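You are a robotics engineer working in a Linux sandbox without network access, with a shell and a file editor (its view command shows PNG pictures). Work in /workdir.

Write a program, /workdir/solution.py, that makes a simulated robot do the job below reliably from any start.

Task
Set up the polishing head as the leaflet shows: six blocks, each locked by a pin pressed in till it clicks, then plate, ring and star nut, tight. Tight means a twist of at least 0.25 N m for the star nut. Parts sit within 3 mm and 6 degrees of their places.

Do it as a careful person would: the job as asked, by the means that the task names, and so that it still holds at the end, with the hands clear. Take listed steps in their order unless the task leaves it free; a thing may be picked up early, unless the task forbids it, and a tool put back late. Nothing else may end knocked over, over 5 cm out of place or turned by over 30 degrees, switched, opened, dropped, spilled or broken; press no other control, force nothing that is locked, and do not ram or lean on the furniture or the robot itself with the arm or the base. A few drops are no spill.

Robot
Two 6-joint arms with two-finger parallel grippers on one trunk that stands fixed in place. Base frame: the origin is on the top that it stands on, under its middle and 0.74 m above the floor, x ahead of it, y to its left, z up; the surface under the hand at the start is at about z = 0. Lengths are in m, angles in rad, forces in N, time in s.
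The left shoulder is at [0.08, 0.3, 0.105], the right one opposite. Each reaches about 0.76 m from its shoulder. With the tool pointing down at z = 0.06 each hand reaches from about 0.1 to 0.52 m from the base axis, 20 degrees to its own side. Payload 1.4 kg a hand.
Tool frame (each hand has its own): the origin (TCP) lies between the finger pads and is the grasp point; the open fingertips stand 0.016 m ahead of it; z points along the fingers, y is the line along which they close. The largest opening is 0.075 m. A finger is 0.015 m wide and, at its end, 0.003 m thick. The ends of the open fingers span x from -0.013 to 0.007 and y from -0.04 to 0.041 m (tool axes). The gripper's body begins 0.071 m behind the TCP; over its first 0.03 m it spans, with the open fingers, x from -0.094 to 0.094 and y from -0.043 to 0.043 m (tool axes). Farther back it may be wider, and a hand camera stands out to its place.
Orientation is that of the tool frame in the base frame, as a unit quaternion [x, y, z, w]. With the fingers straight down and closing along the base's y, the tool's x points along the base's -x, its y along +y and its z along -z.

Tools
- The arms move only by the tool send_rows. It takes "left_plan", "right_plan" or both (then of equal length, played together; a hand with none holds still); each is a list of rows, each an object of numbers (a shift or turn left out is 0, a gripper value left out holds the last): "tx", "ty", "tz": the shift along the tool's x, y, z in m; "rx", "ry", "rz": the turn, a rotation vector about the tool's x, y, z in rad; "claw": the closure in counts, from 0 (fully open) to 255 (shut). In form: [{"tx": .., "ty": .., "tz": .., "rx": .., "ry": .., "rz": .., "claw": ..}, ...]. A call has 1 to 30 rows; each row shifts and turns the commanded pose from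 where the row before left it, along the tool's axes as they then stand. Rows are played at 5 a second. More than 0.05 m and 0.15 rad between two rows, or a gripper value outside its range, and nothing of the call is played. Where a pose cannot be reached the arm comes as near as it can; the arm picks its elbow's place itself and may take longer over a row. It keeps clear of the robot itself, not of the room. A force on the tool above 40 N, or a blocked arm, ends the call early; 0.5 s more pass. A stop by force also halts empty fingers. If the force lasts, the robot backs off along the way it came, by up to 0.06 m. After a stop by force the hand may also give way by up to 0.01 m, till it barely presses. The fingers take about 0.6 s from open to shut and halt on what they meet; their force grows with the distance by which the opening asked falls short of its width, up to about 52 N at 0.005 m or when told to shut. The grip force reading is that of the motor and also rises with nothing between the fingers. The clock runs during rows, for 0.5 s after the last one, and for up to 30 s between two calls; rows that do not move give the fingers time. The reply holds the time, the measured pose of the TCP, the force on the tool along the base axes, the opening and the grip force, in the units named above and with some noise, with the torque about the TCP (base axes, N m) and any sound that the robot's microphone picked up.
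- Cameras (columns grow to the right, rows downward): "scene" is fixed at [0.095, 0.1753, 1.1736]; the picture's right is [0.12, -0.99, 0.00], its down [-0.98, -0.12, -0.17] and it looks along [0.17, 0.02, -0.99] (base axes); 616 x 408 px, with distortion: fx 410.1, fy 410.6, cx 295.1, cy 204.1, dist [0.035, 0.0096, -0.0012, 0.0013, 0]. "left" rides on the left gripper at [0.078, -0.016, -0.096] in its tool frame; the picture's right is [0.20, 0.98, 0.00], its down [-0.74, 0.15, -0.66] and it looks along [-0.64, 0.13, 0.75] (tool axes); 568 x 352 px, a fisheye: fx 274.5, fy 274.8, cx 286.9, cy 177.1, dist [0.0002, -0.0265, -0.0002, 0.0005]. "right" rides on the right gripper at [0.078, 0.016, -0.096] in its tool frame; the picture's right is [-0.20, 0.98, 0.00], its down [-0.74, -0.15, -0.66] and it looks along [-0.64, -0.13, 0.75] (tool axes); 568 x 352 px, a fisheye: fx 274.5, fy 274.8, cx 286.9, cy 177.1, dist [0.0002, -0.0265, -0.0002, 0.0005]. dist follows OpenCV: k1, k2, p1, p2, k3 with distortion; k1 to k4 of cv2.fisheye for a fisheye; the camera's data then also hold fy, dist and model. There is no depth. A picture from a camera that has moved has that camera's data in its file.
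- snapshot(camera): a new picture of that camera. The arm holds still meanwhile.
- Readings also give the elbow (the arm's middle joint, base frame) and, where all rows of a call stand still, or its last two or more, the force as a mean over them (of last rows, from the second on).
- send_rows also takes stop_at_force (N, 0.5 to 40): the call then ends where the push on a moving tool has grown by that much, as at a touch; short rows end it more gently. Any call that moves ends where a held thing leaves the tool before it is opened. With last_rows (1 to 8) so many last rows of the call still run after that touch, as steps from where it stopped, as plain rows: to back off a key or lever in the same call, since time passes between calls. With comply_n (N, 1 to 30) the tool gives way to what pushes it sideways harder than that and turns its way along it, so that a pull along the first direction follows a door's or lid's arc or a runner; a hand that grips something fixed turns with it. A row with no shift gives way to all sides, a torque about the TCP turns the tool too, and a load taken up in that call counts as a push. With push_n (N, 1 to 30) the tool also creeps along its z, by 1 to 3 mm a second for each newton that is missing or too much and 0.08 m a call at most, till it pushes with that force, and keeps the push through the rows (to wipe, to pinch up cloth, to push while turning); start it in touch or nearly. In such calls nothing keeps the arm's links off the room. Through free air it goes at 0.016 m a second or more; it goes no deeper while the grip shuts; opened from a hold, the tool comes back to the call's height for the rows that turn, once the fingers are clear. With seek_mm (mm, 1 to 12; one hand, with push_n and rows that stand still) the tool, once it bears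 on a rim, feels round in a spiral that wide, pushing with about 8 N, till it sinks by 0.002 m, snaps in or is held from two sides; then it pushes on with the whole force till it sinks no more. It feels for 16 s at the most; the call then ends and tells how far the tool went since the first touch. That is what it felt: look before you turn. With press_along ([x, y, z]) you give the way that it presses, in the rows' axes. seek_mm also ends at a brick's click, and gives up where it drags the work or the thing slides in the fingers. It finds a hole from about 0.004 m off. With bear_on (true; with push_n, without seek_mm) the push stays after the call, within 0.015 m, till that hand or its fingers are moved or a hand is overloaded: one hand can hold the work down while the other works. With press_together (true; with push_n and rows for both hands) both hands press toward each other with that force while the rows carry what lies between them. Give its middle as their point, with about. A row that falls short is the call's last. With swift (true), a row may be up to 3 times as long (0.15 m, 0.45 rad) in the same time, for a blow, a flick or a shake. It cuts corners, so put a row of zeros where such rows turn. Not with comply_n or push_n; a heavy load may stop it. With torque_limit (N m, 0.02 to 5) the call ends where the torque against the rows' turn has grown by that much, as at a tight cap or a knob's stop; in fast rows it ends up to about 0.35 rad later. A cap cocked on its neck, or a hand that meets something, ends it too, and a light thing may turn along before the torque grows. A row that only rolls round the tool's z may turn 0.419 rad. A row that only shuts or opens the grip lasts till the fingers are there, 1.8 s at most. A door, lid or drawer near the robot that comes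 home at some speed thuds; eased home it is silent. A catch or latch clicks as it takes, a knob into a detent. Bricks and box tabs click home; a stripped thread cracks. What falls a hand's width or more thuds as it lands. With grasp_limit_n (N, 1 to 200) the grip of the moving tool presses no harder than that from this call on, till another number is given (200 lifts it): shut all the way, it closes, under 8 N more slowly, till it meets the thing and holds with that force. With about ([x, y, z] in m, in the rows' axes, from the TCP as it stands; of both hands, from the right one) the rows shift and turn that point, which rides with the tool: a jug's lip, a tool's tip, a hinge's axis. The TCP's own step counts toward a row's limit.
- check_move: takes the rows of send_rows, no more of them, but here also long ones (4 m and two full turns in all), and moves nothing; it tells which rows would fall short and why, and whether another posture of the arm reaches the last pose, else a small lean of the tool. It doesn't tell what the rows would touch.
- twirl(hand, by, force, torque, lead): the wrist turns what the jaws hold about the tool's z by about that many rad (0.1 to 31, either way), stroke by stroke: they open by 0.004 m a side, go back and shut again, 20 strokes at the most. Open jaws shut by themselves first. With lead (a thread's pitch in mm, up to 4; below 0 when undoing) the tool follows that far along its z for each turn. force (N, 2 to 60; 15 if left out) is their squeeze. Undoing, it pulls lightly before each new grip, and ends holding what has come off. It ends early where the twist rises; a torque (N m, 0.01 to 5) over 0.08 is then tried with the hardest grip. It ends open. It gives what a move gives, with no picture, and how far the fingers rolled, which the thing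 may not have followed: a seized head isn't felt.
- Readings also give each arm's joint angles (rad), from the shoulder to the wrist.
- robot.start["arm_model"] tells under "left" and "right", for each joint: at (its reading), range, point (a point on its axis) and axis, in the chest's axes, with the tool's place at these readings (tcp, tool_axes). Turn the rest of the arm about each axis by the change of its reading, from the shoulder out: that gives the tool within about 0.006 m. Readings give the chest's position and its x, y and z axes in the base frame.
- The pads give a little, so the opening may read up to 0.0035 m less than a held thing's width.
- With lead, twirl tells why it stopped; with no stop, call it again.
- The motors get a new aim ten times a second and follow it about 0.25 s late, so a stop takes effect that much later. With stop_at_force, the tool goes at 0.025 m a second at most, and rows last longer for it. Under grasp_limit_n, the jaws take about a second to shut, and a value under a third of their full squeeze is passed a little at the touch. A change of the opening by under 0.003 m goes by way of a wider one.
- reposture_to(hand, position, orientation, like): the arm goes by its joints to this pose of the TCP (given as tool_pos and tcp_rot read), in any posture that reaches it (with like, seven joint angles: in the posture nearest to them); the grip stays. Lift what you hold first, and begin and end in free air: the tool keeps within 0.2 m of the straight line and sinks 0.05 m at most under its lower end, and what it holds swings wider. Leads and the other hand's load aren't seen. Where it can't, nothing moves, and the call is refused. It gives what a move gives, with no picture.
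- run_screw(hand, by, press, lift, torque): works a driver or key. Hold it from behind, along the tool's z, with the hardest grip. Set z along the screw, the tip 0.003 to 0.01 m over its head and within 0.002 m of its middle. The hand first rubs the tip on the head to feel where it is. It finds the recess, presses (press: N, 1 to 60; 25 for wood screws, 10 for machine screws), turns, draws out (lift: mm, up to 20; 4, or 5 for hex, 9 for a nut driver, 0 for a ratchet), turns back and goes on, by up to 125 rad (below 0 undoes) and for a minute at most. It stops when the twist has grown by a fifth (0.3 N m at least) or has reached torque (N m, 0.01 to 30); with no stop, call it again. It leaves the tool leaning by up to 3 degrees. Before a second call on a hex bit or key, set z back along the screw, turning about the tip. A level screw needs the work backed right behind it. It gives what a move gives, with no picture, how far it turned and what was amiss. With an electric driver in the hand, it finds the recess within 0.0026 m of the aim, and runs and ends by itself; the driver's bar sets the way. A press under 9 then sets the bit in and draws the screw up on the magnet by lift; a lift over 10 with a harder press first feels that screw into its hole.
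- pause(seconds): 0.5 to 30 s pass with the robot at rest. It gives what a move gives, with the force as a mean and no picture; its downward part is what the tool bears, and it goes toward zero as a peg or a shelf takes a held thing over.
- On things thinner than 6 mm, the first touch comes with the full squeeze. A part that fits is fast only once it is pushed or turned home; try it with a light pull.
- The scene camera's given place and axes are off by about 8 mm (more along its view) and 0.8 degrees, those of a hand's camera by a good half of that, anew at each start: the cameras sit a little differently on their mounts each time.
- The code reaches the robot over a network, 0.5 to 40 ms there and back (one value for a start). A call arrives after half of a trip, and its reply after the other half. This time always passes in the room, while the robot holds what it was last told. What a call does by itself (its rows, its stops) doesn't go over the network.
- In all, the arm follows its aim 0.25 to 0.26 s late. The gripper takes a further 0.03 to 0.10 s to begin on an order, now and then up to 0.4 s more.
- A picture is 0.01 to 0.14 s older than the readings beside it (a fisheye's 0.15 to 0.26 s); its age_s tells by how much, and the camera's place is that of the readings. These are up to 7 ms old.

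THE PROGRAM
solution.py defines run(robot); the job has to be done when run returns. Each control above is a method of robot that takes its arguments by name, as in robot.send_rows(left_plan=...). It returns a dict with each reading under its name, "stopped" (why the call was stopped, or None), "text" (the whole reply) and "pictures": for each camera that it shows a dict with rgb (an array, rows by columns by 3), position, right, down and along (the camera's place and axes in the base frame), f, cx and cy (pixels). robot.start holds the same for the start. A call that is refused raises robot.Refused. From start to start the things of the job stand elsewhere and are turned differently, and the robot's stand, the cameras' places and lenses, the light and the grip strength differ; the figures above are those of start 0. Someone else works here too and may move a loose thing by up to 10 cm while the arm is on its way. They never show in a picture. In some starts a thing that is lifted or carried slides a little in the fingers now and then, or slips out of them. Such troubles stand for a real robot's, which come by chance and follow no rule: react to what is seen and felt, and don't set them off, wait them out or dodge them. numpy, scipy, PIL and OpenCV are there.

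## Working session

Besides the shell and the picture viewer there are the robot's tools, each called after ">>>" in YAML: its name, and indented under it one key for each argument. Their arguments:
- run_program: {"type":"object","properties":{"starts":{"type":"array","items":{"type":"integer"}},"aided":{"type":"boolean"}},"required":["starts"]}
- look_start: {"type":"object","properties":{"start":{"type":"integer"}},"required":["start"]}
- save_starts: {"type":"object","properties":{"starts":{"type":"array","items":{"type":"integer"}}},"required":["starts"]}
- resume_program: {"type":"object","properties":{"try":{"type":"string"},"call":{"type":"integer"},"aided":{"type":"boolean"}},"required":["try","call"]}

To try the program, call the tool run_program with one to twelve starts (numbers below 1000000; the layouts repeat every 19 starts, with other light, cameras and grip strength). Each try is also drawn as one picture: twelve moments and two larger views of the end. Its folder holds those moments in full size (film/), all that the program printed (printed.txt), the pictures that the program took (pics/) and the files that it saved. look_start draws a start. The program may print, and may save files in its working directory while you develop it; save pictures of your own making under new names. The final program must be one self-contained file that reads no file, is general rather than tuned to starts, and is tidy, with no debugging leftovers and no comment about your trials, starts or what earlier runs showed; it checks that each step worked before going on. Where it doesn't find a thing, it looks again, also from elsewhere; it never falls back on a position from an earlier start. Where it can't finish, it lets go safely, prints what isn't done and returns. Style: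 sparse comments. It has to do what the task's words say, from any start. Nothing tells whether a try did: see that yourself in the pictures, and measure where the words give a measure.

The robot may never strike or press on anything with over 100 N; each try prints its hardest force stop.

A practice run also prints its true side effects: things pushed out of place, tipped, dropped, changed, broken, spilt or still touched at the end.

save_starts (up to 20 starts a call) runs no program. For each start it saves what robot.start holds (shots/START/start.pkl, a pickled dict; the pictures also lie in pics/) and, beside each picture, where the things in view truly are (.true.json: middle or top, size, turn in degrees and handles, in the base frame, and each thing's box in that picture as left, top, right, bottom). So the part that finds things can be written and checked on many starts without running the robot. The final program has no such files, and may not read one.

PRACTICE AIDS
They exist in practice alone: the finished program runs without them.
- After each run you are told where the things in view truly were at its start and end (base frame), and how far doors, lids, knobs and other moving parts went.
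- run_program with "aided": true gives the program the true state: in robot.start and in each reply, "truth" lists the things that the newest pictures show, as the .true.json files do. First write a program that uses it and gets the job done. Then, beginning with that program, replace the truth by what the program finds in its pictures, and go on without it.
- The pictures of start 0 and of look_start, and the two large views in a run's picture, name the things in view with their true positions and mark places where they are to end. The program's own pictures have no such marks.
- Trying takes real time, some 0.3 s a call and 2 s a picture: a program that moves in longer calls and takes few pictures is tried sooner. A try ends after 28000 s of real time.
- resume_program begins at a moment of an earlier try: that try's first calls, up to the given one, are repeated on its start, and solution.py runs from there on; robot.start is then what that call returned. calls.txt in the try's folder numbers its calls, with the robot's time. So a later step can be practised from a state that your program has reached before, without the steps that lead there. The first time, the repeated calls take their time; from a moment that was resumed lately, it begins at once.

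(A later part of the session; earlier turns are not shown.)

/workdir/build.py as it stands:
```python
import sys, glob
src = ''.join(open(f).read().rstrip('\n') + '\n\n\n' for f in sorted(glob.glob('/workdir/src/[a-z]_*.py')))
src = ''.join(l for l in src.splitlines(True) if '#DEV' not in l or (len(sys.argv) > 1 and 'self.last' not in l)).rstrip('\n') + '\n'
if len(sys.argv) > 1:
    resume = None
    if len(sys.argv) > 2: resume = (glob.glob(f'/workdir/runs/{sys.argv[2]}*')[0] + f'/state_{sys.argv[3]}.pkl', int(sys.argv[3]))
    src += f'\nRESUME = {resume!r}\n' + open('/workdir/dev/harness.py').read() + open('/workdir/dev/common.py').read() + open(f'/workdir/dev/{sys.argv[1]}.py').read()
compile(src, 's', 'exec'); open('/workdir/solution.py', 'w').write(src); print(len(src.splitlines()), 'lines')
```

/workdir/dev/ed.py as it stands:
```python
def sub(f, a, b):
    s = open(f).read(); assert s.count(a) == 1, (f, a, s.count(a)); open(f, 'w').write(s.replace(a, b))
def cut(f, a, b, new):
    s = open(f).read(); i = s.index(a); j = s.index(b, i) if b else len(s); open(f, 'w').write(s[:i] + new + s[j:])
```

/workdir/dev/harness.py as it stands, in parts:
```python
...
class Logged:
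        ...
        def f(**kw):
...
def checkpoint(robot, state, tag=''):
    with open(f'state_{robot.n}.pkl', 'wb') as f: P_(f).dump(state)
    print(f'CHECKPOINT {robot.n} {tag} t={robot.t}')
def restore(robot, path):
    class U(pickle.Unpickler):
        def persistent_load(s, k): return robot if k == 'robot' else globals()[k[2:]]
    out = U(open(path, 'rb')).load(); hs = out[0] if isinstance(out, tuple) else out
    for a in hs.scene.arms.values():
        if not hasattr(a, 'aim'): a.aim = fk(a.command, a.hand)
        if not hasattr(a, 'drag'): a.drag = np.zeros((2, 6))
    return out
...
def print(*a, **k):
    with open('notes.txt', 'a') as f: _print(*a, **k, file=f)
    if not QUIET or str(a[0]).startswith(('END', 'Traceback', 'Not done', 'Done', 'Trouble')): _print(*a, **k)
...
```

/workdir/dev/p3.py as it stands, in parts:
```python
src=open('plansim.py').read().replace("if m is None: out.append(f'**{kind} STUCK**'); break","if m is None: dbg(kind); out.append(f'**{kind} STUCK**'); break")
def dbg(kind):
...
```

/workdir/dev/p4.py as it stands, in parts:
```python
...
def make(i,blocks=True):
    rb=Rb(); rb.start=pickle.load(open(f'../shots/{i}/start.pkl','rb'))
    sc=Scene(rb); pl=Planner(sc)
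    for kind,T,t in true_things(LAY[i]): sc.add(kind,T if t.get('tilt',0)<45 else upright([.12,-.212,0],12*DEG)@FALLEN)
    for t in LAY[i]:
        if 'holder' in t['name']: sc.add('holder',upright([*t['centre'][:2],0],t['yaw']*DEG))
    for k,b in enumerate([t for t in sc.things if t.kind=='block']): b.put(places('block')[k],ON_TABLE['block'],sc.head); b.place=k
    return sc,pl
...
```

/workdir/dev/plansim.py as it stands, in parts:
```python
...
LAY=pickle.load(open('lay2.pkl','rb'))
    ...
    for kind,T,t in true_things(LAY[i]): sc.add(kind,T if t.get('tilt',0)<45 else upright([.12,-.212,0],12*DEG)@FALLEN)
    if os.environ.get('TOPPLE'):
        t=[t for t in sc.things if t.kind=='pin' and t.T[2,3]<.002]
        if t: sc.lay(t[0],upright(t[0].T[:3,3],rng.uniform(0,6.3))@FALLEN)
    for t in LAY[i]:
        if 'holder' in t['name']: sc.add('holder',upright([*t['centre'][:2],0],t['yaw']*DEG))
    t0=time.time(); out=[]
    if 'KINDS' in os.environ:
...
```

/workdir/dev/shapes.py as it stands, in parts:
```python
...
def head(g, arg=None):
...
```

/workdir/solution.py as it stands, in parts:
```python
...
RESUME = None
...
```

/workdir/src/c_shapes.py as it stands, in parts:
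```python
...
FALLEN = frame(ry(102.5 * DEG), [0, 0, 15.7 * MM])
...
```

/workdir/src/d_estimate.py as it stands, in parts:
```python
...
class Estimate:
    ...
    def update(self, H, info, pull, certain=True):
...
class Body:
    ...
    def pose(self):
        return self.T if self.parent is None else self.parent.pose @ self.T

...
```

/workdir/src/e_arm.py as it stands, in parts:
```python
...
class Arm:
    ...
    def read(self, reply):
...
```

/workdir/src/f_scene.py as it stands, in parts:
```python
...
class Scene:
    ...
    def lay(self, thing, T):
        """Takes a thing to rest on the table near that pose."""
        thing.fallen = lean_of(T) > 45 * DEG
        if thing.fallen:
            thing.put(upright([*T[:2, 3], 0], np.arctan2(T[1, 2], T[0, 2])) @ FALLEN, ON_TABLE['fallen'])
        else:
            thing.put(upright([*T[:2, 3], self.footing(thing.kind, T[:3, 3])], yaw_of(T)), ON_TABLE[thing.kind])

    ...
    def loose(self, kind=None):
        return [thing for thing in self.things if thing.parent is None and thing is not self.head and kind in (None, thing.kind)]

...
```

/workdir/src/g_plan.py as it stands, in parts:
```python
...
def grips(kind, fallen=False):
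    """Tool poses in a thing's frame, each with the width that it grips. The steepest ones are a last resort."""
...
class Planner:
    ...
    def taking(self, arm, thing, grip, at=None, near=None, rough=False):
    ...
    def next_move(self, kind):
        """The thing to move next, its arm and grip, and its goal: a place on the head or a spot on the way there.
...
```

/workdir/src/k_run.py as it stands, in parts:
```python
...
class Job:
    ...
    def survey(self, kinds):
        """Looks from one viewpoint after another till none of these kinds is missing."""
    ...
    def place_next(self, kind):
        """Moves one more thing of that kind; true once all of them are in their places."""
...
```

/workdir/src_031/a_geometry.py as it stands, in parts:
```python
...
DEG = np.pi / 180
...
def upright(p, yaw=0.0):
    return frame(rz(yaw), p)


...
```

```bash
cd /workdir/dev; cat > p10.py <<'EOF'
from p4 import *
sc,pl=make(0); print([t.T[:2,3] for t in sc.loose('pin')]); pin=sc.loose('pin')[0]
for t in sc.loose():
    if t is not pin: sc.things.remove(t)
tl=lambda g:round(np.degrees(np.arctan2(g.T[0,2],-g.T[2,2])))
for p in((.09,-.02),(.1,-.08),(.14,-.05),(.16,-.2),(.2,-.1),(.3,-.15),(.45,-.2),(.55,-.3)):
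    out=[]
    for yaw in range(0,360,45):
        sc.lay(pin,upright([*p,0],yaw*DEG)@FALLEN)
        best=min([(f.cost,a.hand[0],tl(g)) for a in sc.arms.values() for g in grips('pin',True) for f in [pl.taking(a,pin,g)] if f],default=None)
        out.append('--' if best is None else '%s%d:%.1f'%(best[1],best[2],best[0]))
    print(p,*out,flush=True)
EOF
python3 p10.py
```

```text
[array([ 0.18, -0.07]), array([ 0.16, -0.12]), array([ 0.29, -0.33]), array([ 0.23, -0.09]), array([ 0.21, -0.14]), array([ 0.32, -0.25])]
(0.09, -0.02) r76:0.4 l88:1.6 -- -- -- -- -- r-72:0.6
(0.1, -0.08) r88:0.3 r102:0.1 -- -- -- l102:0.2 l102:0.3 l102:0.2
(0.14, -0.05) r102:0.2 r102:0.1 r102:0.1 -- -- l102:0.2 l102:0.2 l102:0.2
(0.16, -0.2) r88:0.2 r88:0.1 l-72:0.1 l-72:0.2 -- -- -- r76:0.5
(0.2, -0.1) r102:0.2 r102:0.1 r102:0.1 r102:0.3 l88:0.6 l102:0.5 r-72:1.3 r88:0.4
(0.3, -0.15) r102:0.1 r102:0.1 r102:0.2 l-72:0.1 r-72:0.6 r-72:0.9 r-72:0.6 r102:0.2
(0.45, -0.2) r102:0.5 r102:0.4 r102:0.3 l-60:0.2 r-72:0.1 r-72:0.2 r88:0.5 r102:0.3
(0.55, -0.3) -- -- r102:1.8 r-72:0.3 r-60:0.1 r-72:0.3 r102:1.8 --
```

```bash
cd /workdir/dev; cat > p11.py <<'EOF'
from p4 import *
tl=lambda g:round(np.degrees(np.arctan2(g.T[0,2],-g.T[2,2])))
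_r=Planner.relay
def relay(self,thing,givers,takers):
    t0=time.time(); m=_r(self,thing,givers,takers)
    print('  relay',thing.pose[:2,3],[(a.hand[0],tl(g)) for a,g in givers],[(a.hand[0],tl(g)) for a,g in takers],m and (m.spot[:2,3],round(m.cost,1)),'%.0fs'%(time.time()-t0)); return m
Planner.relay=relay
sc,pl=make(int(sys.argv[1])); pin=sc.loose('pin')[0]; p=pin.T[:3,3].copy(); print(p,sc.head.T[:2,3])
for t in sc.loose('pin'):
    if t is not pin: sc.things.remove(t)
for yaw in range(0,360,60):
    sc.lay(pin,upright(p,yaw*DEG)@FALLEN); m=pl.next_move('pin'); print(yaw,m and (m.arm.hand,tl(m.grip),m.place))
EOF
python3 p11.py 0 > /tmp/a.txt & python3 p11.py 4 > /tmp/b.txt; wait; cat /tmp/a.txt /tmp/b.txt
```

```text
[ 0.18 -0.07  0.  ] [0.34 0.14]
0 None
60 None
120 None
180 None
240 None
300 None
[ 0.29 -0.09  0.  ] [0.39 0.15]
0 None
60 None
120 None
180 None
240 None
300 None
```

```bash
cd /workdir/dev; python3 - <<'EOF'
exec(open('ed.py').read())
s=open('plansim.py').read(); i=s.index("    if os.environ.get('TOPPLE')"); j=s.index("    for t in LAY[i]:"); blk=s[i:j]; s=s[:i]+s[j:]; s=s.replace("    t0=time.time(); out=[]",blk+"    t0=time.time(); out=[]"); open('plansim.py','w').write(s)
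EOF
(TOPPLE=1 KINDS=pin python3 plansim.py 0 1 4 5  > /tmp/a.txt & TOPPLE=1 SEED=1 KINDS=pin python3 plansim.py 7 9 11 12 > /tmp/b.txt; wait); cat /tmp/a.txt /tmp/b.txt
```

```text
0 49s piR102>relay(0.32,-0.16) piL60:1.6/8 piL12:2.3/4 piL15:2.4/7 piR12:1.1/8 piL15:0.8/7 piL0:0.5/9
1 39s piR102>relay(0.18,-0.08) piL60:3.5/4 piL15:2.7/7 piR12:1.4/8 piL15:1.1/7 piL8:0.8/10 piL0:0.5/9
4 26s piR60:3.0/5 piL22:3.5/4 piL15:2.7/7 piL30:1.9/5 piR12:1.2/8 piL15:1.0/7
5 29s piL60:3.4/4 piL15:3.0/6 piR12:1.0/8 piL15:1.1/7 piL15:1.2/7 piL0:0.5/9
7 38s piR25:2.6/4 piR12:2.0/6 piL15:1.6/7 piR0:1.6/5 piL0:0.6/9 **pin STUCK**
9 38s piR60:3.4/5 piR25:2.1/5 piR12:1.0/6 piL30:2.0/5 piL15:0.7/7 piL15:0.9/7
11 39s piR102>relay(0.14,-0.08) piL60:1.8/8 piR25:3.0/4 piL22:4.0/4 piR12:1.4/8 piR0:1.0/9 piR30:1.0/5
12 39s piR88>relay(0.32,-0.50) piR60:1.8/8 piL15:2.7/6 piR12:1.8/8 piL0:0.9/9 piL15:0.7/7 piR30:0.8/5
```

```bash
cd /workdir; grep -n "CHECKPOINT\|MOVE" runs/031_start2/notes.txt | sed -n 10,20p; cat > dev/x23.py <<'EOF'
def main(robot):
    job=restore(robot, RESUME[0]); job.hands.busy.update(job.arms); job.survey(['pin']); job.stage=2
    for _ in range(3):
        checkpoint(robot,job); job.place_next('pin')
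QUIET = True
EOF
```

```text
98:CHECKPOINT 221  t=365.4
99:MOVE block 221 365.4 [ 0.4   0.19 -0.  ] left 2 tilt 20 0.04
112:CHECKPOINT 250  t=405.1
113:MOVE block 250 405.1 [ 0.44  0.31 -0.  ] left 5 tilt 20 0.04
126:CHECKPOINT 283  t=450.7
143:MOVE pin 343 557.8 [ 0.27 -0.26  0.01] right 4 tilt 0 0.0178
166:CHECKPOINT 379  t=623.1
184:MOVE pin 443 735.2 [ 0.33 -0.3   0.01] right 5 tilt 8 0.0178
207:CHECKPOINT 480  t=795.9
224:MOVE pin 544 909.5 [ 0.34 -0.36  0.  ] right 3 tilt 30 0.0178
248:CHECKPOINT 582  t=972.0
```

```bash
cd /workdir; python3 build.py x23 031_start2 283
```

```text
1924 lines
```

>>> resume_program:
  try: "runs/031_start2"
  call: 283

```text
start 2: the program ran to its end; ended at 679 s after 135 calls; force stops 0; side effects: none; picture: runs/034_start2/film.png
truly, at the start (base frame, m): polishing head middle [0.294, -0.006, 0.04], turned -93.0 degrees; abrasive block middle [0.219, 0.2, 0.029], turned -149.0 degrees; abrasive block middle [0.278, 0.308, 0.029], turned -24.0 degrees; abrasive block middle [0.174, 0.428, 0.029], turned 172.0 degrees; abrasive block middle [0.38, 0.204, 0.029], turned 155.0 degrees; abrasive block middle [0.418, 0.323, 0.029], turned 32.0 degrees; abrasive block middle [0.472, 0.441, 0.029], turned -31.0 degrees; clamp plate middle [0.437, -0.229, 0.008], turned -94.0 degrees; water ring middle [0.461, -0.373, 0.006], turned -133.0 degrees; lock pin middle [0.26, -0.255, 0.021], turned -77.0 degrees; lock pin middle [0.312, -0.243, 0.021], turned -77.0 degrees; lock pin middle [0.325, -0.295, 0.021], turned -77.0 degrees; lock pin middle [0.338, -0.348, 0.021], turned -77.0 degrees; star nut middle [0.299, -0.466, 0.008], turned 101.0 degrees; pin holder middle [0.299, -0.302, 0.007],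 turned -77.0 degrees; leaflet middle [0.622, 0.05, 0.133], turned -94.0 degrees
truly, at the end (base frame, m): polishing head middle [0.294, -0.006, 0.04], turned -93.0 degrees; abrasive block middle [0.299, 0.075, 0.061], turned 87.0 degrees; abrasive block middle [0.29, -0.087, 0.061], turned -93.0 degrees; abrasive block middle [0.366, 0.031, 0.061], turned 27.0 degrees; abrasive block middle [0.226, 0.038, 0.061], turned 147.0 degrees; abrasive block middle [0.363, -0.05, 0.061], turned -33.0 degrees; abrasive block middle [0.222, -0.043, 0.061], turned -153.0 degrees; clamp plate middle [0.437, -0.229, 0.008], turned -94.0 degrees; water ring middle [0.461, -0.373, 0.006], turned -133.0 degrees; lock pin middle [0.288, -0.135, 0.05], turned -159.0 degrees; lock pin middle [0.136, -0.209, 0.012], turned 105.0 degrees; lock pin middle [0.196, -0.217, 0.017], turned -107.0 degrees; lock pin middle [0.403, -0.076, 0.05], turned -135.0 degrees; lock pin middle [0.325, -0.296, 0.021], turned -77.0 degrees; star nut middle [0.299, -0.466, 0.008], turned 101.0 degrees; pin holder middle [0.299, -0.302, 0.007], turned -77.0 degrees
END calls 418 sim 679.3 real 558 waiting 504
```

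```bash
cd /workdir; cut -c1-170 runs/034_start2/notes.txt | head -110
```

```text
  [288] look left 0.4s he0:0.89/1 bl2:1.00/0 bl14:0.95/1 bl3:0.90/1 bl1:1.00/0! bl4:0.83/0!
  [291] look left 0.1s 
  [296] look left 0.4s he0:0.98/1 bl2:0.99/1 bl14:0.84/0 bl3:0.91/1 bl5:1.00/1
  [299] look left 0.2s he0:1.00/1 bl2:1.00/1 bl3:1.00/0
  [306] look right 0.6s he0:0.71/0 bl4:0.94/1 pi10:0.86/0 pi9:0.95/0 pi8:0.91/0 bl1:0.86/1 pl12:0.90/1 ho6:0.92/1 pi7:0.96/0 bl5:0.88/1 pi11:0.95/0 bl14:0.82/0 bl2:0.82/0
   found pin True [ 0.13 -0.22  0.02] 18 0.68 17
CHECKPOINT 306  t=491.4
MOVE pin 306 491.4 [ 0.34 -0.36  0.  ] right 0 tilt 22 0.0178
  [309] look right 0.3s he0:0.80/1 ho6:1.00/1 pi10:0.86/1 pi9:0.89/0 pi7:0.94/1 nu13:0.90/1 pl12:1.00/0 bl1:0.76/0 ri15:0.57/0!
  [315] look right 0.2s ho6:1.00/1 pi9:0.78/1 pi10:0.74/1 pi7:0.89/1 nu13:0.93/1 pl12:0.98/1 ri15:0.58/0!
   grip miss [-0.7  1.1 -0.6  0.3 -0.2 -0. ] gap 12.0
   width 0.0163
  [320] look right 0.3s he0:0.96/0 pi7:0.78/1 bl14:1.00/1 bl1:1.00/1
  [325] look right 1.4s he0:0.99/1 bl2:0.97/0 bl14:0.85/1 bl1:0.97/2 pi7:0.62/0
     hover 531.1 [ 1.4  8.9 13.2  3.7 -1.  -0.1]
  [327] look right 0.5s he0:0.93/1 bl14:0.95/1 bl1:0.99/1 bl2:1.00/1
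     seen 535.4 [-4.1 -1.   4.4 -0.1 13.   0.3]
     settled 537.3 [-3.6  1.2  4.6  0.3 12.9  0.2]
     down 538.8 [-3.7  0.4 -1.1 -0.4 12.9  0.2]
     slid 540.2 [-0.   2.  -1.6  0.2 13.3  0.1]
     upright 542.9 [ 0.2  1.2 -3.5  0.3 -0.1 -0.1]
  [332] look right 0.3s he0:0.82/4 bl2:0.24/1! bl14:0.35/2! bl1:0.97/2
     seen 542.9 [-2.9 -0.4 -2.2  0.5 -0.5  0.4]
  [334] look right 0.4s he0:0.82/1 bl2:0.25/2! bl14:0.37/2! bl1:0.99/2
     lowered 544.9 [-2.3 -0.1 -5.4  0.1  0.6  0.2]
     pressed 10 548.2 [-3.1 -1.  -6.8 -0.1  0.7  0.3]
  [337] send_rows: heard: snap
     pressed 18 551.1 [-3.1 -0.3 -9.4  1.9  1.5  0.2]
  [343] look right 0.3s he0:0.98/1 bl14:0.96/2 bl1:0.98/1
   seated pin [ 0.3  2.6 -0.4  1.3 -2.  12.1] (False, 6)
CHECKPOINT 343  t=555.2
MOVE pin 343 555.2 [ 0.32 -0.25  0.  ] right 5 tilt 8 0.0178
  [346] look right 0.5s he0:0.94/1 pi8:1.00/1 pi10:0.97/0 ho6:1.00/2 pi9:0.97/0 bl4:0.95/2 bl5:0.76/1 bl1:0.85/1 nu13:0.91/1 pl12:1.00/1 ri15:0.50/0! bl14:0.83/1 bl2:0.86
  [352] look right 0.7s he0:0.86/1 pi8:0.98/1 pi10:0.98/0 ho6:0.99/3 pi9:0.96/0 bl4:0.96/2 pl12:0.97/0 bl1:0.78/1 nu13:0.90/0 ri15:0.79/1 bl14:0.75/0!
   grip miss [ 0.4 -0.   0.2 -0.1 -0.   0.3] gap 8.5
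   width 0.0168
  [357] look right 0.7s he0:0.93/1 pi10:1.00/1 bl1:1.00/2 bl4:0.90/2 pl12:1.00/1 pi8:0.95/0 pi11:0.88/0 pi9:0.89/0 ho6:1.00/1 ri15:0.83/0
  [362] look right 0.6s he0:1.00/0 pi10:1.00/1 bl1:1.00/1 bl4:0.85/1 pl12:1.00/1 pi8:0.95/0 pi11:0.76/0 pi9:0.80/0 ho6:0.96/1 ri15:0.64/0!
     hover 593.0 [ 7.2  1.3 14.3 -0.2 -0.3  0.1]
  [364] look right 0.6s he0:0.98/1 pi10:0.96/0 bl1:0.97/1 bl4:0.90/1 pl12:0.97/1 pi8:0.86/0 pi11:0.79/0 pi9:0.90/0 ho6:0.98/1 nu13:0.91/0
     seen 596.3 [-2.3  0.4  7.1  0.  12.9 -0.2]
     settled 599.6 [-3.1  1.3  5.3 -0.1 12.7  0. ]
     down 601.2 [-3.4  0.4 -0.  -0.9 13.  -0.1]
     slid 602.6 [ 0.9  1.4 -1.5  0.1 13.4  0.1]
     upright 605.3 [ 0.4  0.6 -2.6  0.1 -0.3  0.4]
  [370] look right 0.5s he0:0.97/0 bl1:0.97/1 pi10:1.00/0! bl4:0.85/1 pl12:1.00/1 pi8:0.82/0 pi9:0.95/0 ho6:1.00/1
     seen 605.3 [ 1.   0.3 -2.9  0.1 -0.3  0.3]
  [372] look right 0.4s he0:0.98/1 bl1:0.98/1 pi10:1.00/0! bl4:0.88/1 pl12:1.00/1 pi8:0.95/0 pi9:1.00/0 ho6:1.00/1
     lowered 607.5 [ 1.   0.3 -4.9  0.3 -0.3  0.2]
     pressed 10 610.9 [ 1.4 -0.  -5.5  0.7 -0.4 -0. ]
  [375] send_rows: heard: snap
     pressed 18 613.8 [ 1.6  0.7 -9.   2.5 -0.9 -0. ]
  [381] look right 0.7s he0:0.95/1 bl1:1.00/1 pi10:0.95/1 bl4:0.92/1 pl12:1.00/1 pi11:0.92/0 pi8:0.85/0 pi9:0.89/0 ho6:0.99/1
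   seated pin [  1.1   0.1  -0.4   0.9   0.  -24.2] (True, 22)
CHECKPOINT 381  t=617.9
MOVE pin 381 617.9 [ 0.27 -0.26  0.01] right 4 tilt 0 0.0178
  [384] look right 0.6s he0:0.95/1 pi11:0.69/1! pi8:1.00/1 ho6:0.99/1 pi9:0.97/0 bl4:0.95/1 bl5:0.76/1 nu13:0.93/0 bl1:0.90/1 pl12:1.00/0 pi10:0.86/0 ri15:0.78/0 bl14:0.7
  [390] look right 0.6s he0:0.86/0! pi11:0.97/1 pi8:1.00/1 ho6:1.00/1 bl4:0.91/2 bl5:0.83/0 nu13:0.96/1 pl12:1.00/0 bl1:0.95/0 bl14:0.81/0
   grip miss [ 0.1 -0.9  0.1 -0.2  0.  -0. ] gap 9.1
   width 0.0164
  [395] look right 0.6s he0:0.92/1 pi8:1.00/1 bl4:0.84/1 bl1:0.94/1 pi10:1.00/0 pi11:1.00/0 pi16:0.77/1 pi9:0.96/0 pl12:0.97/1 ho6:0.83/0
  [400] look right 0.7s he0:0.89/1 pi8:0.98/1 bl4:0.81/2 bl1:0.87/1 pi10:1.00/1 pi11:0.92/0 pi16:0.79/0 pi9:0.97/0 pl12:0.99/1 ho6:0.98/0
     hover 655.2 [ 8.9 -4.2 13.6  0.  -0.1  0.2]
  [402] look right 0.5s he0:0.91/0 pi8:1.00/1 bl4:1.00/2 bl5:0.66/1 bl1:0.88/2 pi10:1.00/0 pi11:0.81/0 pi16:0.83/0 pl12:0.98/1 ho6:0.77/0
     seen 658.5 [-1.8  0.   6.1 -0.2 12.5  0.2]
     settled 660.4 [-2.4  0.5  4.6 -0.1 12.   0.3]
     down 662.0 [-2.5 -0.7 -0.3 -1.2 12.1  0.2]
     slid 663.3 [ 1.7  0.8 -1.6 -0.  12.9 -0.2]
     upright 666.1 [ 0.9  0.7 -2.7  0.1 -0.4  0.1]
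  [407] look right 0.7s he0:0.93/1 bl4:0.82/2 bl5:0.81/1 pi8:0.93/0! bl1:0.85/1 pi11:0.92/0 pi16:0.80/0 pl12:0.96/1 pi9:0.73/0! ho6:0.86/0
     seen 666.1 [ 1.3  0.1 -2.6  0.1 -0.3  0.1]
  [409] look right 0.7s he0:0.95/3 bl4:0.99/2 bl5:0.92/1 pi8:1.00/0! bl1:0.85/1 pi11:0.63/0 pi16:0.69/1 pl12:0.98/1 ho6:0.88/1
     lowered 668.4 [ 1.2 -0.  -4.2  0.1 -0.4  0.1]
     pressed 10 672.1 [ 1.5 -0.8 -6.6 -0.1 -0.4 -0.1]
  [412] send_rows: heard: snap
     pressed 18 675.0 [ 0.6 -0.1 -9.8  1.2 -0.2  0. ]
  [418] look right 0.6s he0:0.92/0 bl4:1.00/1 bl5:1.00/0! pi8:1.00/1 bl1:0.94/1 pi10:1.00/0! pi11:0.94/0 pi16:0.73/0 pi9:0.93/0 pl12:0.97/1 ho6:0.78/0
   seated pin [ 0.9  0.6 -1.1  0.3  0.7 11.7] (True, 25)
END calls 418 sim 679.3 real 558 waiting 504
```

```bash
cd /workdir; python3 -c "
import cv2,numpy as np
a=[cv2.resize(cv2.imread(f'runs/034_start2/fit_{n:04d}.jpg'),None,fx=.75,fy=.75,interpolation=cv2.INTER_AREA) for n in (327,332)]
cv2.imwrite('v/a.png',np.hstack(a))"
```

```text
(no output)
```

View /workdir/v/a.png

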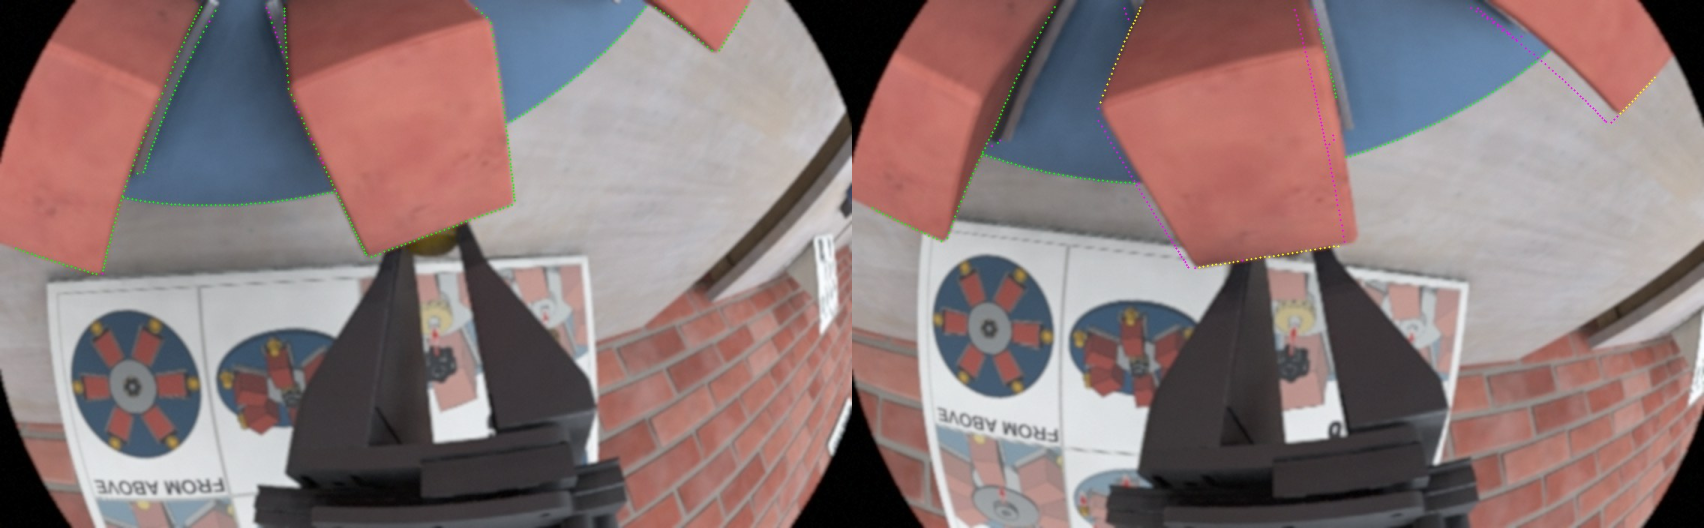

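```bash
cd /workdir && ls && wc -l src/*.py && cat build.py
```

```text
build.py
dev
pics
runs
shots
solution.py
src
src_031
start0
v
  162 src/a_geometry.py
  202 src/b_vision.py
  100 src/c_shapes.py
   84 src/d_estimate.py
  228 src/e_arm.py
  161 src/f_scene.py
  279 src/g_plan.py
  123 src/h_find.py
  145 src/i_job.py
  179 src/j_fit.py
  173 src/k_run.py
 1836 total
import sys, glob
src = ''.join(open(f).read().rstrip('\n') + '\n\n\n' for f in sorted(glob.glob('/workdir/src/[a-z]_*.py')))
src = ''.join(l for l in src.splitlines(True) if '#DEV' not in l or (len(sys.argv) > 1 and 'self.last' not in l)).rstrip('\n') + '\n'
if len(sys.argv) > 1:
    resume = None
    if len(sys.argv) > 2: resume = (glob.glob(f'/workdir/runs/{sys.argv[2]}*')[0] + f'/state_{sys.argv[3]}.pkl', int(sys.argv[3]))
    src += f'\nRESUME = {resume!r}\n' + open('/workdir/dev/harness.py').read() + open('/workdir/dev/common.py').read() + open(f'/workdir/dev/{sys.argv[1]}.py').read()
compile(src, 's', 'exec'); open('/workdir/solution.py', 'w').write(src); print(len(src.splitlines()), 'lines')
```

```bash
cd /workdir && cat src/a_geometry.py src/b_vision.py
```

```text
"""Sets up the polishing head: six blocks, six lock pins, clamp plate, water ring and star nut."""
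import contextlib
import functools
import itertools
from types import SimpleNamespace

import cv2
import numpy as np
from scipy.optimize import least_squares, linear_sum_assignment
from scipy.spatial import ConvexHull
from scipy.spatial.transform import Rotation

MM = 0.001
DEG = np.pi / 180
UP = np.array([0.0, 0.0, 1.0])
DOWN = np.diag([-1.0, 1.0, -1.0])


# ---------------------------------------------------------------- poses

def rx(a):
    c, s = np.cos(a), np.sin(a)
    return np.array([[1, 0, 0], [0, c, -s], [0, s, c]])


def ry(a):
    c, s = np.cos(a), np.sin(a)
    return np.array([[c, 0, s], [0, 1, 0], [-s, 0, c]])


def rz(a):
    c, s = np.cos(a), np.sin(a)
    return np.array([[c, -s, 0], [s, c, 0], [0, 0, 1]])


def rot(v):
    return cv2.Rodrigues(np.array(v, float))[0]


def rotvec(R):
    s = np.array([R[2, 1] - R[1, 2], R[0, 2] - R[2, 0], R[1, 0] - R[0, 1]]) / 2
    sine, cosine = np.linalg.norm(s), (np.trace(R) - 1) / 2
    if cosine < -0.9:
        return Rotation.from_matrix(R).as_rotvec()
    return s * (np.arctan2(sine, cosine) / sine if sine > 1e-12 else 1.0)


def frame(R, p):
    T = np.eye(4)
    T[:3, :3], T[:3, 3] = R, p
    return T


def shift(x=0.0, y=0.0, z=0.0):
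    return frame(np.eye(3), [x, y, z])


def upright(p, yaw=0.0):
    return frame(rz(yaw), p)


def inv(T):
    return frame(T[:3, :3].T, -T[:3, :3].T @ T[:3, 3])


def apply(T, X):
    return np.asarray(X) @ T[:3, :3].T + T[:3, 3]


def twist(x):
    return frame(rot(x[3:]), x[:3])


def untwist(T):
    return np.r_[T[:3, 3], rotvec(T[:3, :3])]


def adjoint(T):
    R, A = T[:3, :3], np.zeros((6, 6))
    A[:3, :3], A[3:, 3:], A[:3, 3:] = R, R, np.cross(T[:3, 3], R.T).T
    return A


def between(A, B, share):
    return frame(A[:3, :3] @ rot(share * rotvec(A[:3, :3].T @ B[:3, :3])), A[:3, 3] + share * (B[:3, 3] - A[:3, 3]))


def unit(v):
    return v / (np.linalg.norm(v, axis=-1, keepdims=True) + 1e-12)


def wrap(a, period=2 * np.pi):
    return (a + period / 2) % period - period / 2


def yaw_of(T):
    return np.arctan2(T[1, 0] - T[0, 1], T[0, 0] + T[1, 1])


def lean_of(T):
    return np.arccos(np.clip(T[2, 2], -1, 1))


def apart(A, B):
    return np.linalg.norm(A[:2, 3] - B[:2, 3])


def tool(p, yaw, tilt=0.0, roll=0.0):
    """Tool pose with the fingers down, the camera looking along yaw and the fingers swung ahead by tilt."""
    return frame(rz(yaw) @ rx(roll) @ ry(-tilt) @ DOWN, p)


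# ---------------------------------------------------------------- arm kinematics

SIDE = {'left': 1.0, 'right': -1.0}
UPPER_ARM, FOREARM, WRIST_DROP, ELBOW_BEND = 0.264, 0.2522, 0.074, 0.2403
WRIST_TO_TCP = np.array([0.044, 0.0, 0.1662])
LOW = np.array([-2.58, -1.53, 0.035, -1.535, -1.535, -2.059])
HIGH = np.array([2.58, 2.05, 3.05, 1.535, 1.535, 2.059])


def arm_base(hand):
    return np.array([0.06, 0.3 * SIDE[hand], 0.105])


def chain(q, hand):
    """Shoulder, elbow, forearm end, wrist centre and the tool pose."""
    A = rz(q[0])
    shoulder = arm_base(hand) + 0.02 * A[:, 0]
    elbow = shoulder + UPPER_ARM * A @ ry(q[1])[:, 2]
    end = elbow + FOREARM * A @ ry(q[1] + q[2] - ELBOW_BEND)[:, 2]
    A = A @ ry(q[1] + q[2] + q[3] - np.pi)
    wrist = end - WRIST_DROP * A[:, 2]
    R = A @ rx(q[4]) @ rz(q[5]) @ DOWN
    return shoulder, elbow, end, wrist, frame(R, wrist + R @ WRIST_TO_TCP)


def fk(q, hand):
    return chain(q, hand)[4]


def joint_twists(q, hand):
    """How the tool moves in its own frame for each joint's turn."""
    back = inv(fk(q, hand))
    return np.array([untwist(back @ fk(q + step, hand)) for step in 1e-5 * np.eye(6)]).T / 1e-5


def ik(T, hand):
    """Joint angles for a tool pose or a stack of them; not a number where there are none."""
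    R = T[..., :3, :3]
    x, y, z = np.moveaxis(T[..., :3, 3] - R @ WRIST_TO_TCP - arm_base(hand), -1, 0)
    pan = np.arctan2(y, x)
    c, s = np.cos(pan), np.sin(pan)
    across = c[..., None] * R[..., 1, :] - s[..., None] * R[..., 0, :]
    pitch = np.arctan2(-c * R[..., 0, 2] - s * R[..., 1, 2], -R[..., 2, 2])
    x, z = np.hypot(x, y) - 0.02 + WRIST_DROP * np.sin(pitch), z + WRIST_DROP * np.cos(pitch)
    c = (x * x + z * z - UPPER_ARM ** 2 - FOREARM ** 2) / (2 * UPPER_ARM * FOREARM)
    bend = np.arccos(np.where(abs(c) > 1, np.nan, c))
    lift = np.arctan2(x, z) - np.arctan2(FOREARM * np.sin(bend), UPPER_ARM + FOREARM * c)
    elbow = bend + ELBOW_BEND
    return np.stack([pan, lift, elbow, pitch + np.pi - lift - elbow, np.arcsin(np.clip(across[..., 2], -1, 1)),
                     np.arctan2(-across[..., 0], across[..., 1])], -1)
# ---------------------------------------------------------------- pictures

# Weights on red, green and blue that are high inside a surface of that finish and low around it.
FINISH = {
    'blue': (-1.0, 0.0, 1.0), 'steel': (1.0, 0.0, -1.0), 'red': (1.0, -0.8, -0.2), 'yellow': (0.5, 0.4, -0.9),
    'amber': (0.1, 0.8, -1.0), 'black': (-0.45, -0.45, 0.0), 'any': (0.0, 0.0, 0.0),
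}


class View:
    """One picture with its lens; points are given in the camera's frame."""

    def __init__(self, picture):
        self.rgb = np.asarray(picture['rgb'], np.float32)[..., :3]
        self.h, self.w = self.rgb.shape[:2]
        U, _, V = np.linalg.svd(np.c_[picture['right'], picture['down'], picture['along']])
        self.given = frame(U @ V, picture['position'])
        self.f = np.array([picture['f'], picture.get('fy', picture['f'])], float)
        self.c = np.array([picture['cx'], picture['cy']], float)
        self.k = np.r_[np.asarray(picture.get('dist', ()), float), np.zeros(5)]
        self.fisheye = picture.get('model') == 'fisheye'

    def project(self, X):
        k = self.k
        if self.fisheye:
            r = np.hypot(X[:, 0], X[:, 1]) + 1e-12
            t = np.arctan2(r, X[:, 2])
            u = t * t
            return X[:, :2] * (t * (1 + u * (k[0] + u * (k[1] + u * (k[2] + u * k[3])))) / r)[:, None] * self.f + self.c
        x, y = (X[:, :2] / np.maximum(X[:, 2:], 0.02)).T
        u = x * x + y * y
        g = 1 + u * (k[0] + u * (k[1] + u * k[4]))
        return np.c_[x * g + 2 * k[2] * x * y + k[3] * (u + 2 * x * x),
                     y * g + 2 * k[3] * x * y + k[2] * (u + 2 * y * y)] * self.f + self.c

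    def rays(self, uv):
        uv = np.asarray(uv, float).reshape(-1, 2)
        m, k = (uv - self.c) / self.f, self.k
        if self.fisheye:
            d = np.linalg.norm(m, axis=1) + 1e-12
            t = d
            for _ in range(8):
                u = t * t
                t = d / (1 + u * (k[0] + u * (k[1] + u * (k[2] + u * k[3]))))
            return np.c_[m * (np.sin(t) / d)[:, None], np.cos(t)]
        X = np.c_[m, np.ones(len(m))]
        for _ in range(6):
            X[:, :2] += (uv - self.project(X)) / self.f
        return unit(X)

    def shows(self, X, border=4):
        uv = self.project(X)
        inside = (uv > border).all(1) & (uv < [self.w - 1 - border, self.h - 1 - border]).all(1)
        return inside & (unit(X)[:, 2] > 0.5)

    def colours(self, uv):
        flat = uv.reshape(-1, uv.shape[-2], 2).astype(np.float32)
        out = cv2.remap(self.rgb, flat[..., 0], flat[..., 1], cv2.INTER_CUBIC, borderMode=cv2.BORDER_REPLICATE)
        return out.reshape(uv.shape[:-1] + (3,))

    def find_edges(self, uv, normal, weights, reach):
        """Offset along each normal to where the weighted colour falls most steeply, and that fall."""
        s = np.arange(-reach - 1.5, reach + 1.51, 0.5)
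        along = np.c_[-normal[:, 1], normal[:, 0]][:, None]
        at = uv[:, None] + s[None, :, None] * normal[:, None]
        profile = sum(self.colours(at + k * along) for k in (-1, 0, 1)) / 3
        change, s = profile[:, :-3] - profile[:, 3:], (s[:-3] + s[3:]) / 2
        fall = np.where(weights.any(1)[:, None], np.einsum('ijk,ik->ij', change, weights), np.linalg.norm(change, axis=2))
        a, b, c = fall[:, :-2], fall[:, 1:-1], fall[:, 2:]
        merit = b * ((b >= a) & (b > c)) * np.exp(-0.5 * (s[1:-1] / (reach + 0.5)) ** 2)
        k, i = np.arange(len(uv)), merit.argmax(1)
        a, b, c = a[k, i], b[k, i], c[k, i]
        return s[i + 1] + np.clip(0.25 * (a - c) / np.minimum(a - 2 * b + c, -1e-6), -0.25, 0.25), b * (merit[k, i] > 0)


class Piece:
    """A convex solid. Its outline is matched where it lies at or above the height `above`."""

    def __init__(self, points, finish=None, above=-1.0, hole=False):
        self.points, self.finish, self.above, self.hole = np.asarray(points, float), finish, above, hole
        self.planes = np.unique(ConvexHull(self.points).equations.round(7), axis=0)
        self.low, self.high = self.points.min(0)[:, None], self.points.max(0)[:, None]
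        self.centre = (self.low + self.high)[:, 0] / 2
        self.radius = np.linalg.norm(self.points - self.centre, axis=1).max()

    def outline(self, eye, spacing):
        """Points on the outline seen from the eye, with their tangents and outward directions."""
        n = self.planes[np.argmax(self.planes[:, :3] @ eye + self.planes[:, 3]), :3]
        d = self.points - eye
        a = unit(np.cross(n, [0.36, 0.48, 0.8]))
        flat = d / np.maximum(-d @ n, 1e-4)[:, None] @ np.c_[a, np.cross(n, a)]
        i = cv2.convexHull(((flat - flat.mean(0)) * 1000).astype(np.float32), returnPoints=False)[:, 0]
        j = np.roll(i, -1)
        arc = np.linalg.norm(unit(d[j]) - unit(d[i]), axis=1) + 1e-9
        ends = np.cumsum(arc)
        s = np.arange(spacing / 2, ends[-1], spacing)
        k = np.searchsorted(ends, s)
        left = (ends[k] - s) / arc[k]
        out = unit(np.cross(d[i], d[j]))
        out *= -np.sign(out @ (self.points.mean(0) - eye))[:, None]
        corners = ends[(out * np.roll(out, -1, 0)).sum(1) < 0.75]
        smooth = (abs(wrap(s[:, None] - corners, ends[-1])) > 0.006).all(1)
        X = self.points[i[k]] * left[:, None] + self.points[j[k]] * (1 - left[:, None])
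        keep = smooth & (X[:, 2] >= self.above - 1e-6)
        self.last = (i[k][keep], j[k][keep], left[keep])  #DEV
        return X[keep], unit(self.points[j[k]] - self.points[i[k]])[keep], out[k][keep]

    def entry(self, eye, directions):
        """Distance from the eye at which each ray enters the solid, infinite for a miss."""
        to = self.centre - eye
        along = directions @ to
        near = np.flatnonzero((to @ to - along ** 2 < self.radius ** 2) & (along > -self.radius))
        t = np.full(len(directions), np.inf)
        if len(near):
            slope = directions[near] @ self.planes[:, :3].T
            hit = -(self.planes[:, :3] @ eye + self.planes[:, 3]) / np.where(abs(slope) < 1e-9, 1e-9, slope)
            enter = np.where(slope < 0, hit, 0).max(1)
            t[near] = np.where(enter < np.where(slope >= 0, hit, np.inf).min(1), enter, np.inf)
        return t

    def gap(self, X):
        """Lower bound of the distance from points to the solid, negative inside."""
        return (X @ self.planes[:, :3].T + self.planes[:, 3]).max(1)


def placed(pieces, T):
    return [(piece, T) for piece in pieces]


def edge_samples(view, T, pieces, scene, spacing=3.0, clearance=2.5):
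    """Outline points of the pieces at pose T that are in view and hidden by nothing in the scene."""
    eye = inv(T)[:3, 3]
    shown = [piece for piece in pieces if piece.finish and not (piece.hole and eye[2] < piece.centre[2] + 0.02)]
    parts = [piece.outline(eye, spacing / view.f[0]) for piece in shown]
    X, tangent, out = (np.vstack(column) for column in zip(*parts))
    owner = np.concatenate([np.full(len(part[0]), k) for k, part in enumerate(parts)])
    Y = apply(T, X)
    ok = view.shows(Y)
    index = np.flatnonzero(ok)
    X, Y, tangent, out, owner = X[ok], Y[ok], tangent[ok] @ T[:3, :3].T, out[ok] @ T[:3, :3].T, owner[ok]
    n, depth = len(X), np.linalg.norm(Y, axis=1)
    rays = np.vstack([unit(unit(Y) + k * clearance / view.f[0] * out) for k in (-1, 1)])
    finish = np.array([piece.finish for piece in shown])[owner]
    hole = np.array([piece.hole for piece in shown])[owner]
    ok = np.ones(n, bool)
    for piece, P in placed(pieces, T) + scene:
        if piece.hole:
            continue
        t = piece.entry(inv(P)[:3, 3], rays @ P[:3, :3])
        other = owner != (shown.index(piece) if P is T and piece in shown else -1)
        front = np.minimum(t[:n], t[n:]) < depth * (1 - 0.02 * hole) - 2.5 * MM
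        blends = (finish == piece.finish) | ((finish == 'steel') & (piece.finish != 'blue'))
        ok &= ~(other & (front | (blends & np.isfinite(t[n:]) & ~hole)))
    Y, tangent, out = Y[ok], tangent[ok], out[ok]
    uv = view.project(Y)
    step = unit(view.project(Y + 1e-4 * tangent) - uv)
    normal = np.c_[-step[:, 1], step[:, 0]]
    normal *= np.sign((normal * (view.project(Y + 1e-4 * out) - uv)).sum(1))[:, None]
    return SimpleNamespace(X=X[ok], uv=uv, normal=normal, tangent=tangent, out=out, finish=finish[ok], hole=hole[ok],
                           index=index[ok], shown=shown)


def match_edges(view, samples, reach, least=7.0):
    """Model points that found an edge, and the planes through the camera on which these edges lie."""
    if len(samples.X) == 0:
        return np.zeros(0, bool), np.zeros((0, 3))
    weights = np.array([FINISH[name] for name in samples.finish])
    offset, fall = view.find_edges(samples.uv, samples.normal, weights, reach)
    planes = unit(np.cross(view.rays(samples.uv + offset[:, None] * samples.normal), samples.tangent))
    planes *= np.sign((planes * samples.out).sum(1))[:, None]
    return fall > least, planes


def fit_pose(view, pieces, T0, spread, scene=(), reaches=(6, 3, 2), start=None):
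    """Pose in the camera's frame that lays the outlines on the picture's edges.

    spread: what the guess T0 may be off by, as six deviations or a covariance in the thing's own frame."""
    spread = np.asarray(spread, float)
    W = np.diag(spread ** -2.0) if spread.ndim == 1 else np.linalg.inv(spread)
    T = T0 if start is None else start
    for reach in reaches:
        samples = edge_samples(view, T, pieces, list(scene), 3.0 if reach < 8 else 5.0)
        found, planes = match_edges(view, samples, reach)
        if found.sum() < 8:
            return SimpleNamespace(T=T0, share=0.0, count=0, seen=len(found), info=np.zeros((6, 6)), strain=0.0)
        X, planes, scale = samples.X[found], planes[found], max(0.45, reach / 3.5)
        for step in range(5):
            Y = apply(T, X)
            gain = view.f[0] / np.linalg.norm(Y, axis=1)
            r = (planes * Y).sum(1) * gain
            local = planes @ T[:3, :3]
            J = np.c_[local, np.cross(X, local)] * gain[:, None]
            soft = scale * (2 if step < 2 else 1)
            w = 0.25 / scale ** 2 / (1 + (r / soft) ** 2) ** 1.5
            info = J.T @ (J * w[:, None])
            T = T @ twist(-np.linalg.solve(info + W, J.T @ (w * r) + W @ untwist(inv(T0) @ T)))
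    good = abs(r) < 0.9
    off = untwist(inv(T0) @ T)
    return SimpleNamespace(T=T, share=good.sum() / len(found), count=int(good.sum()), seen=len(found), info=info,
                           strain=float(np.sqrt(off @ W @ off)), samples=samples, found=found, planes=planes, r=r)
```

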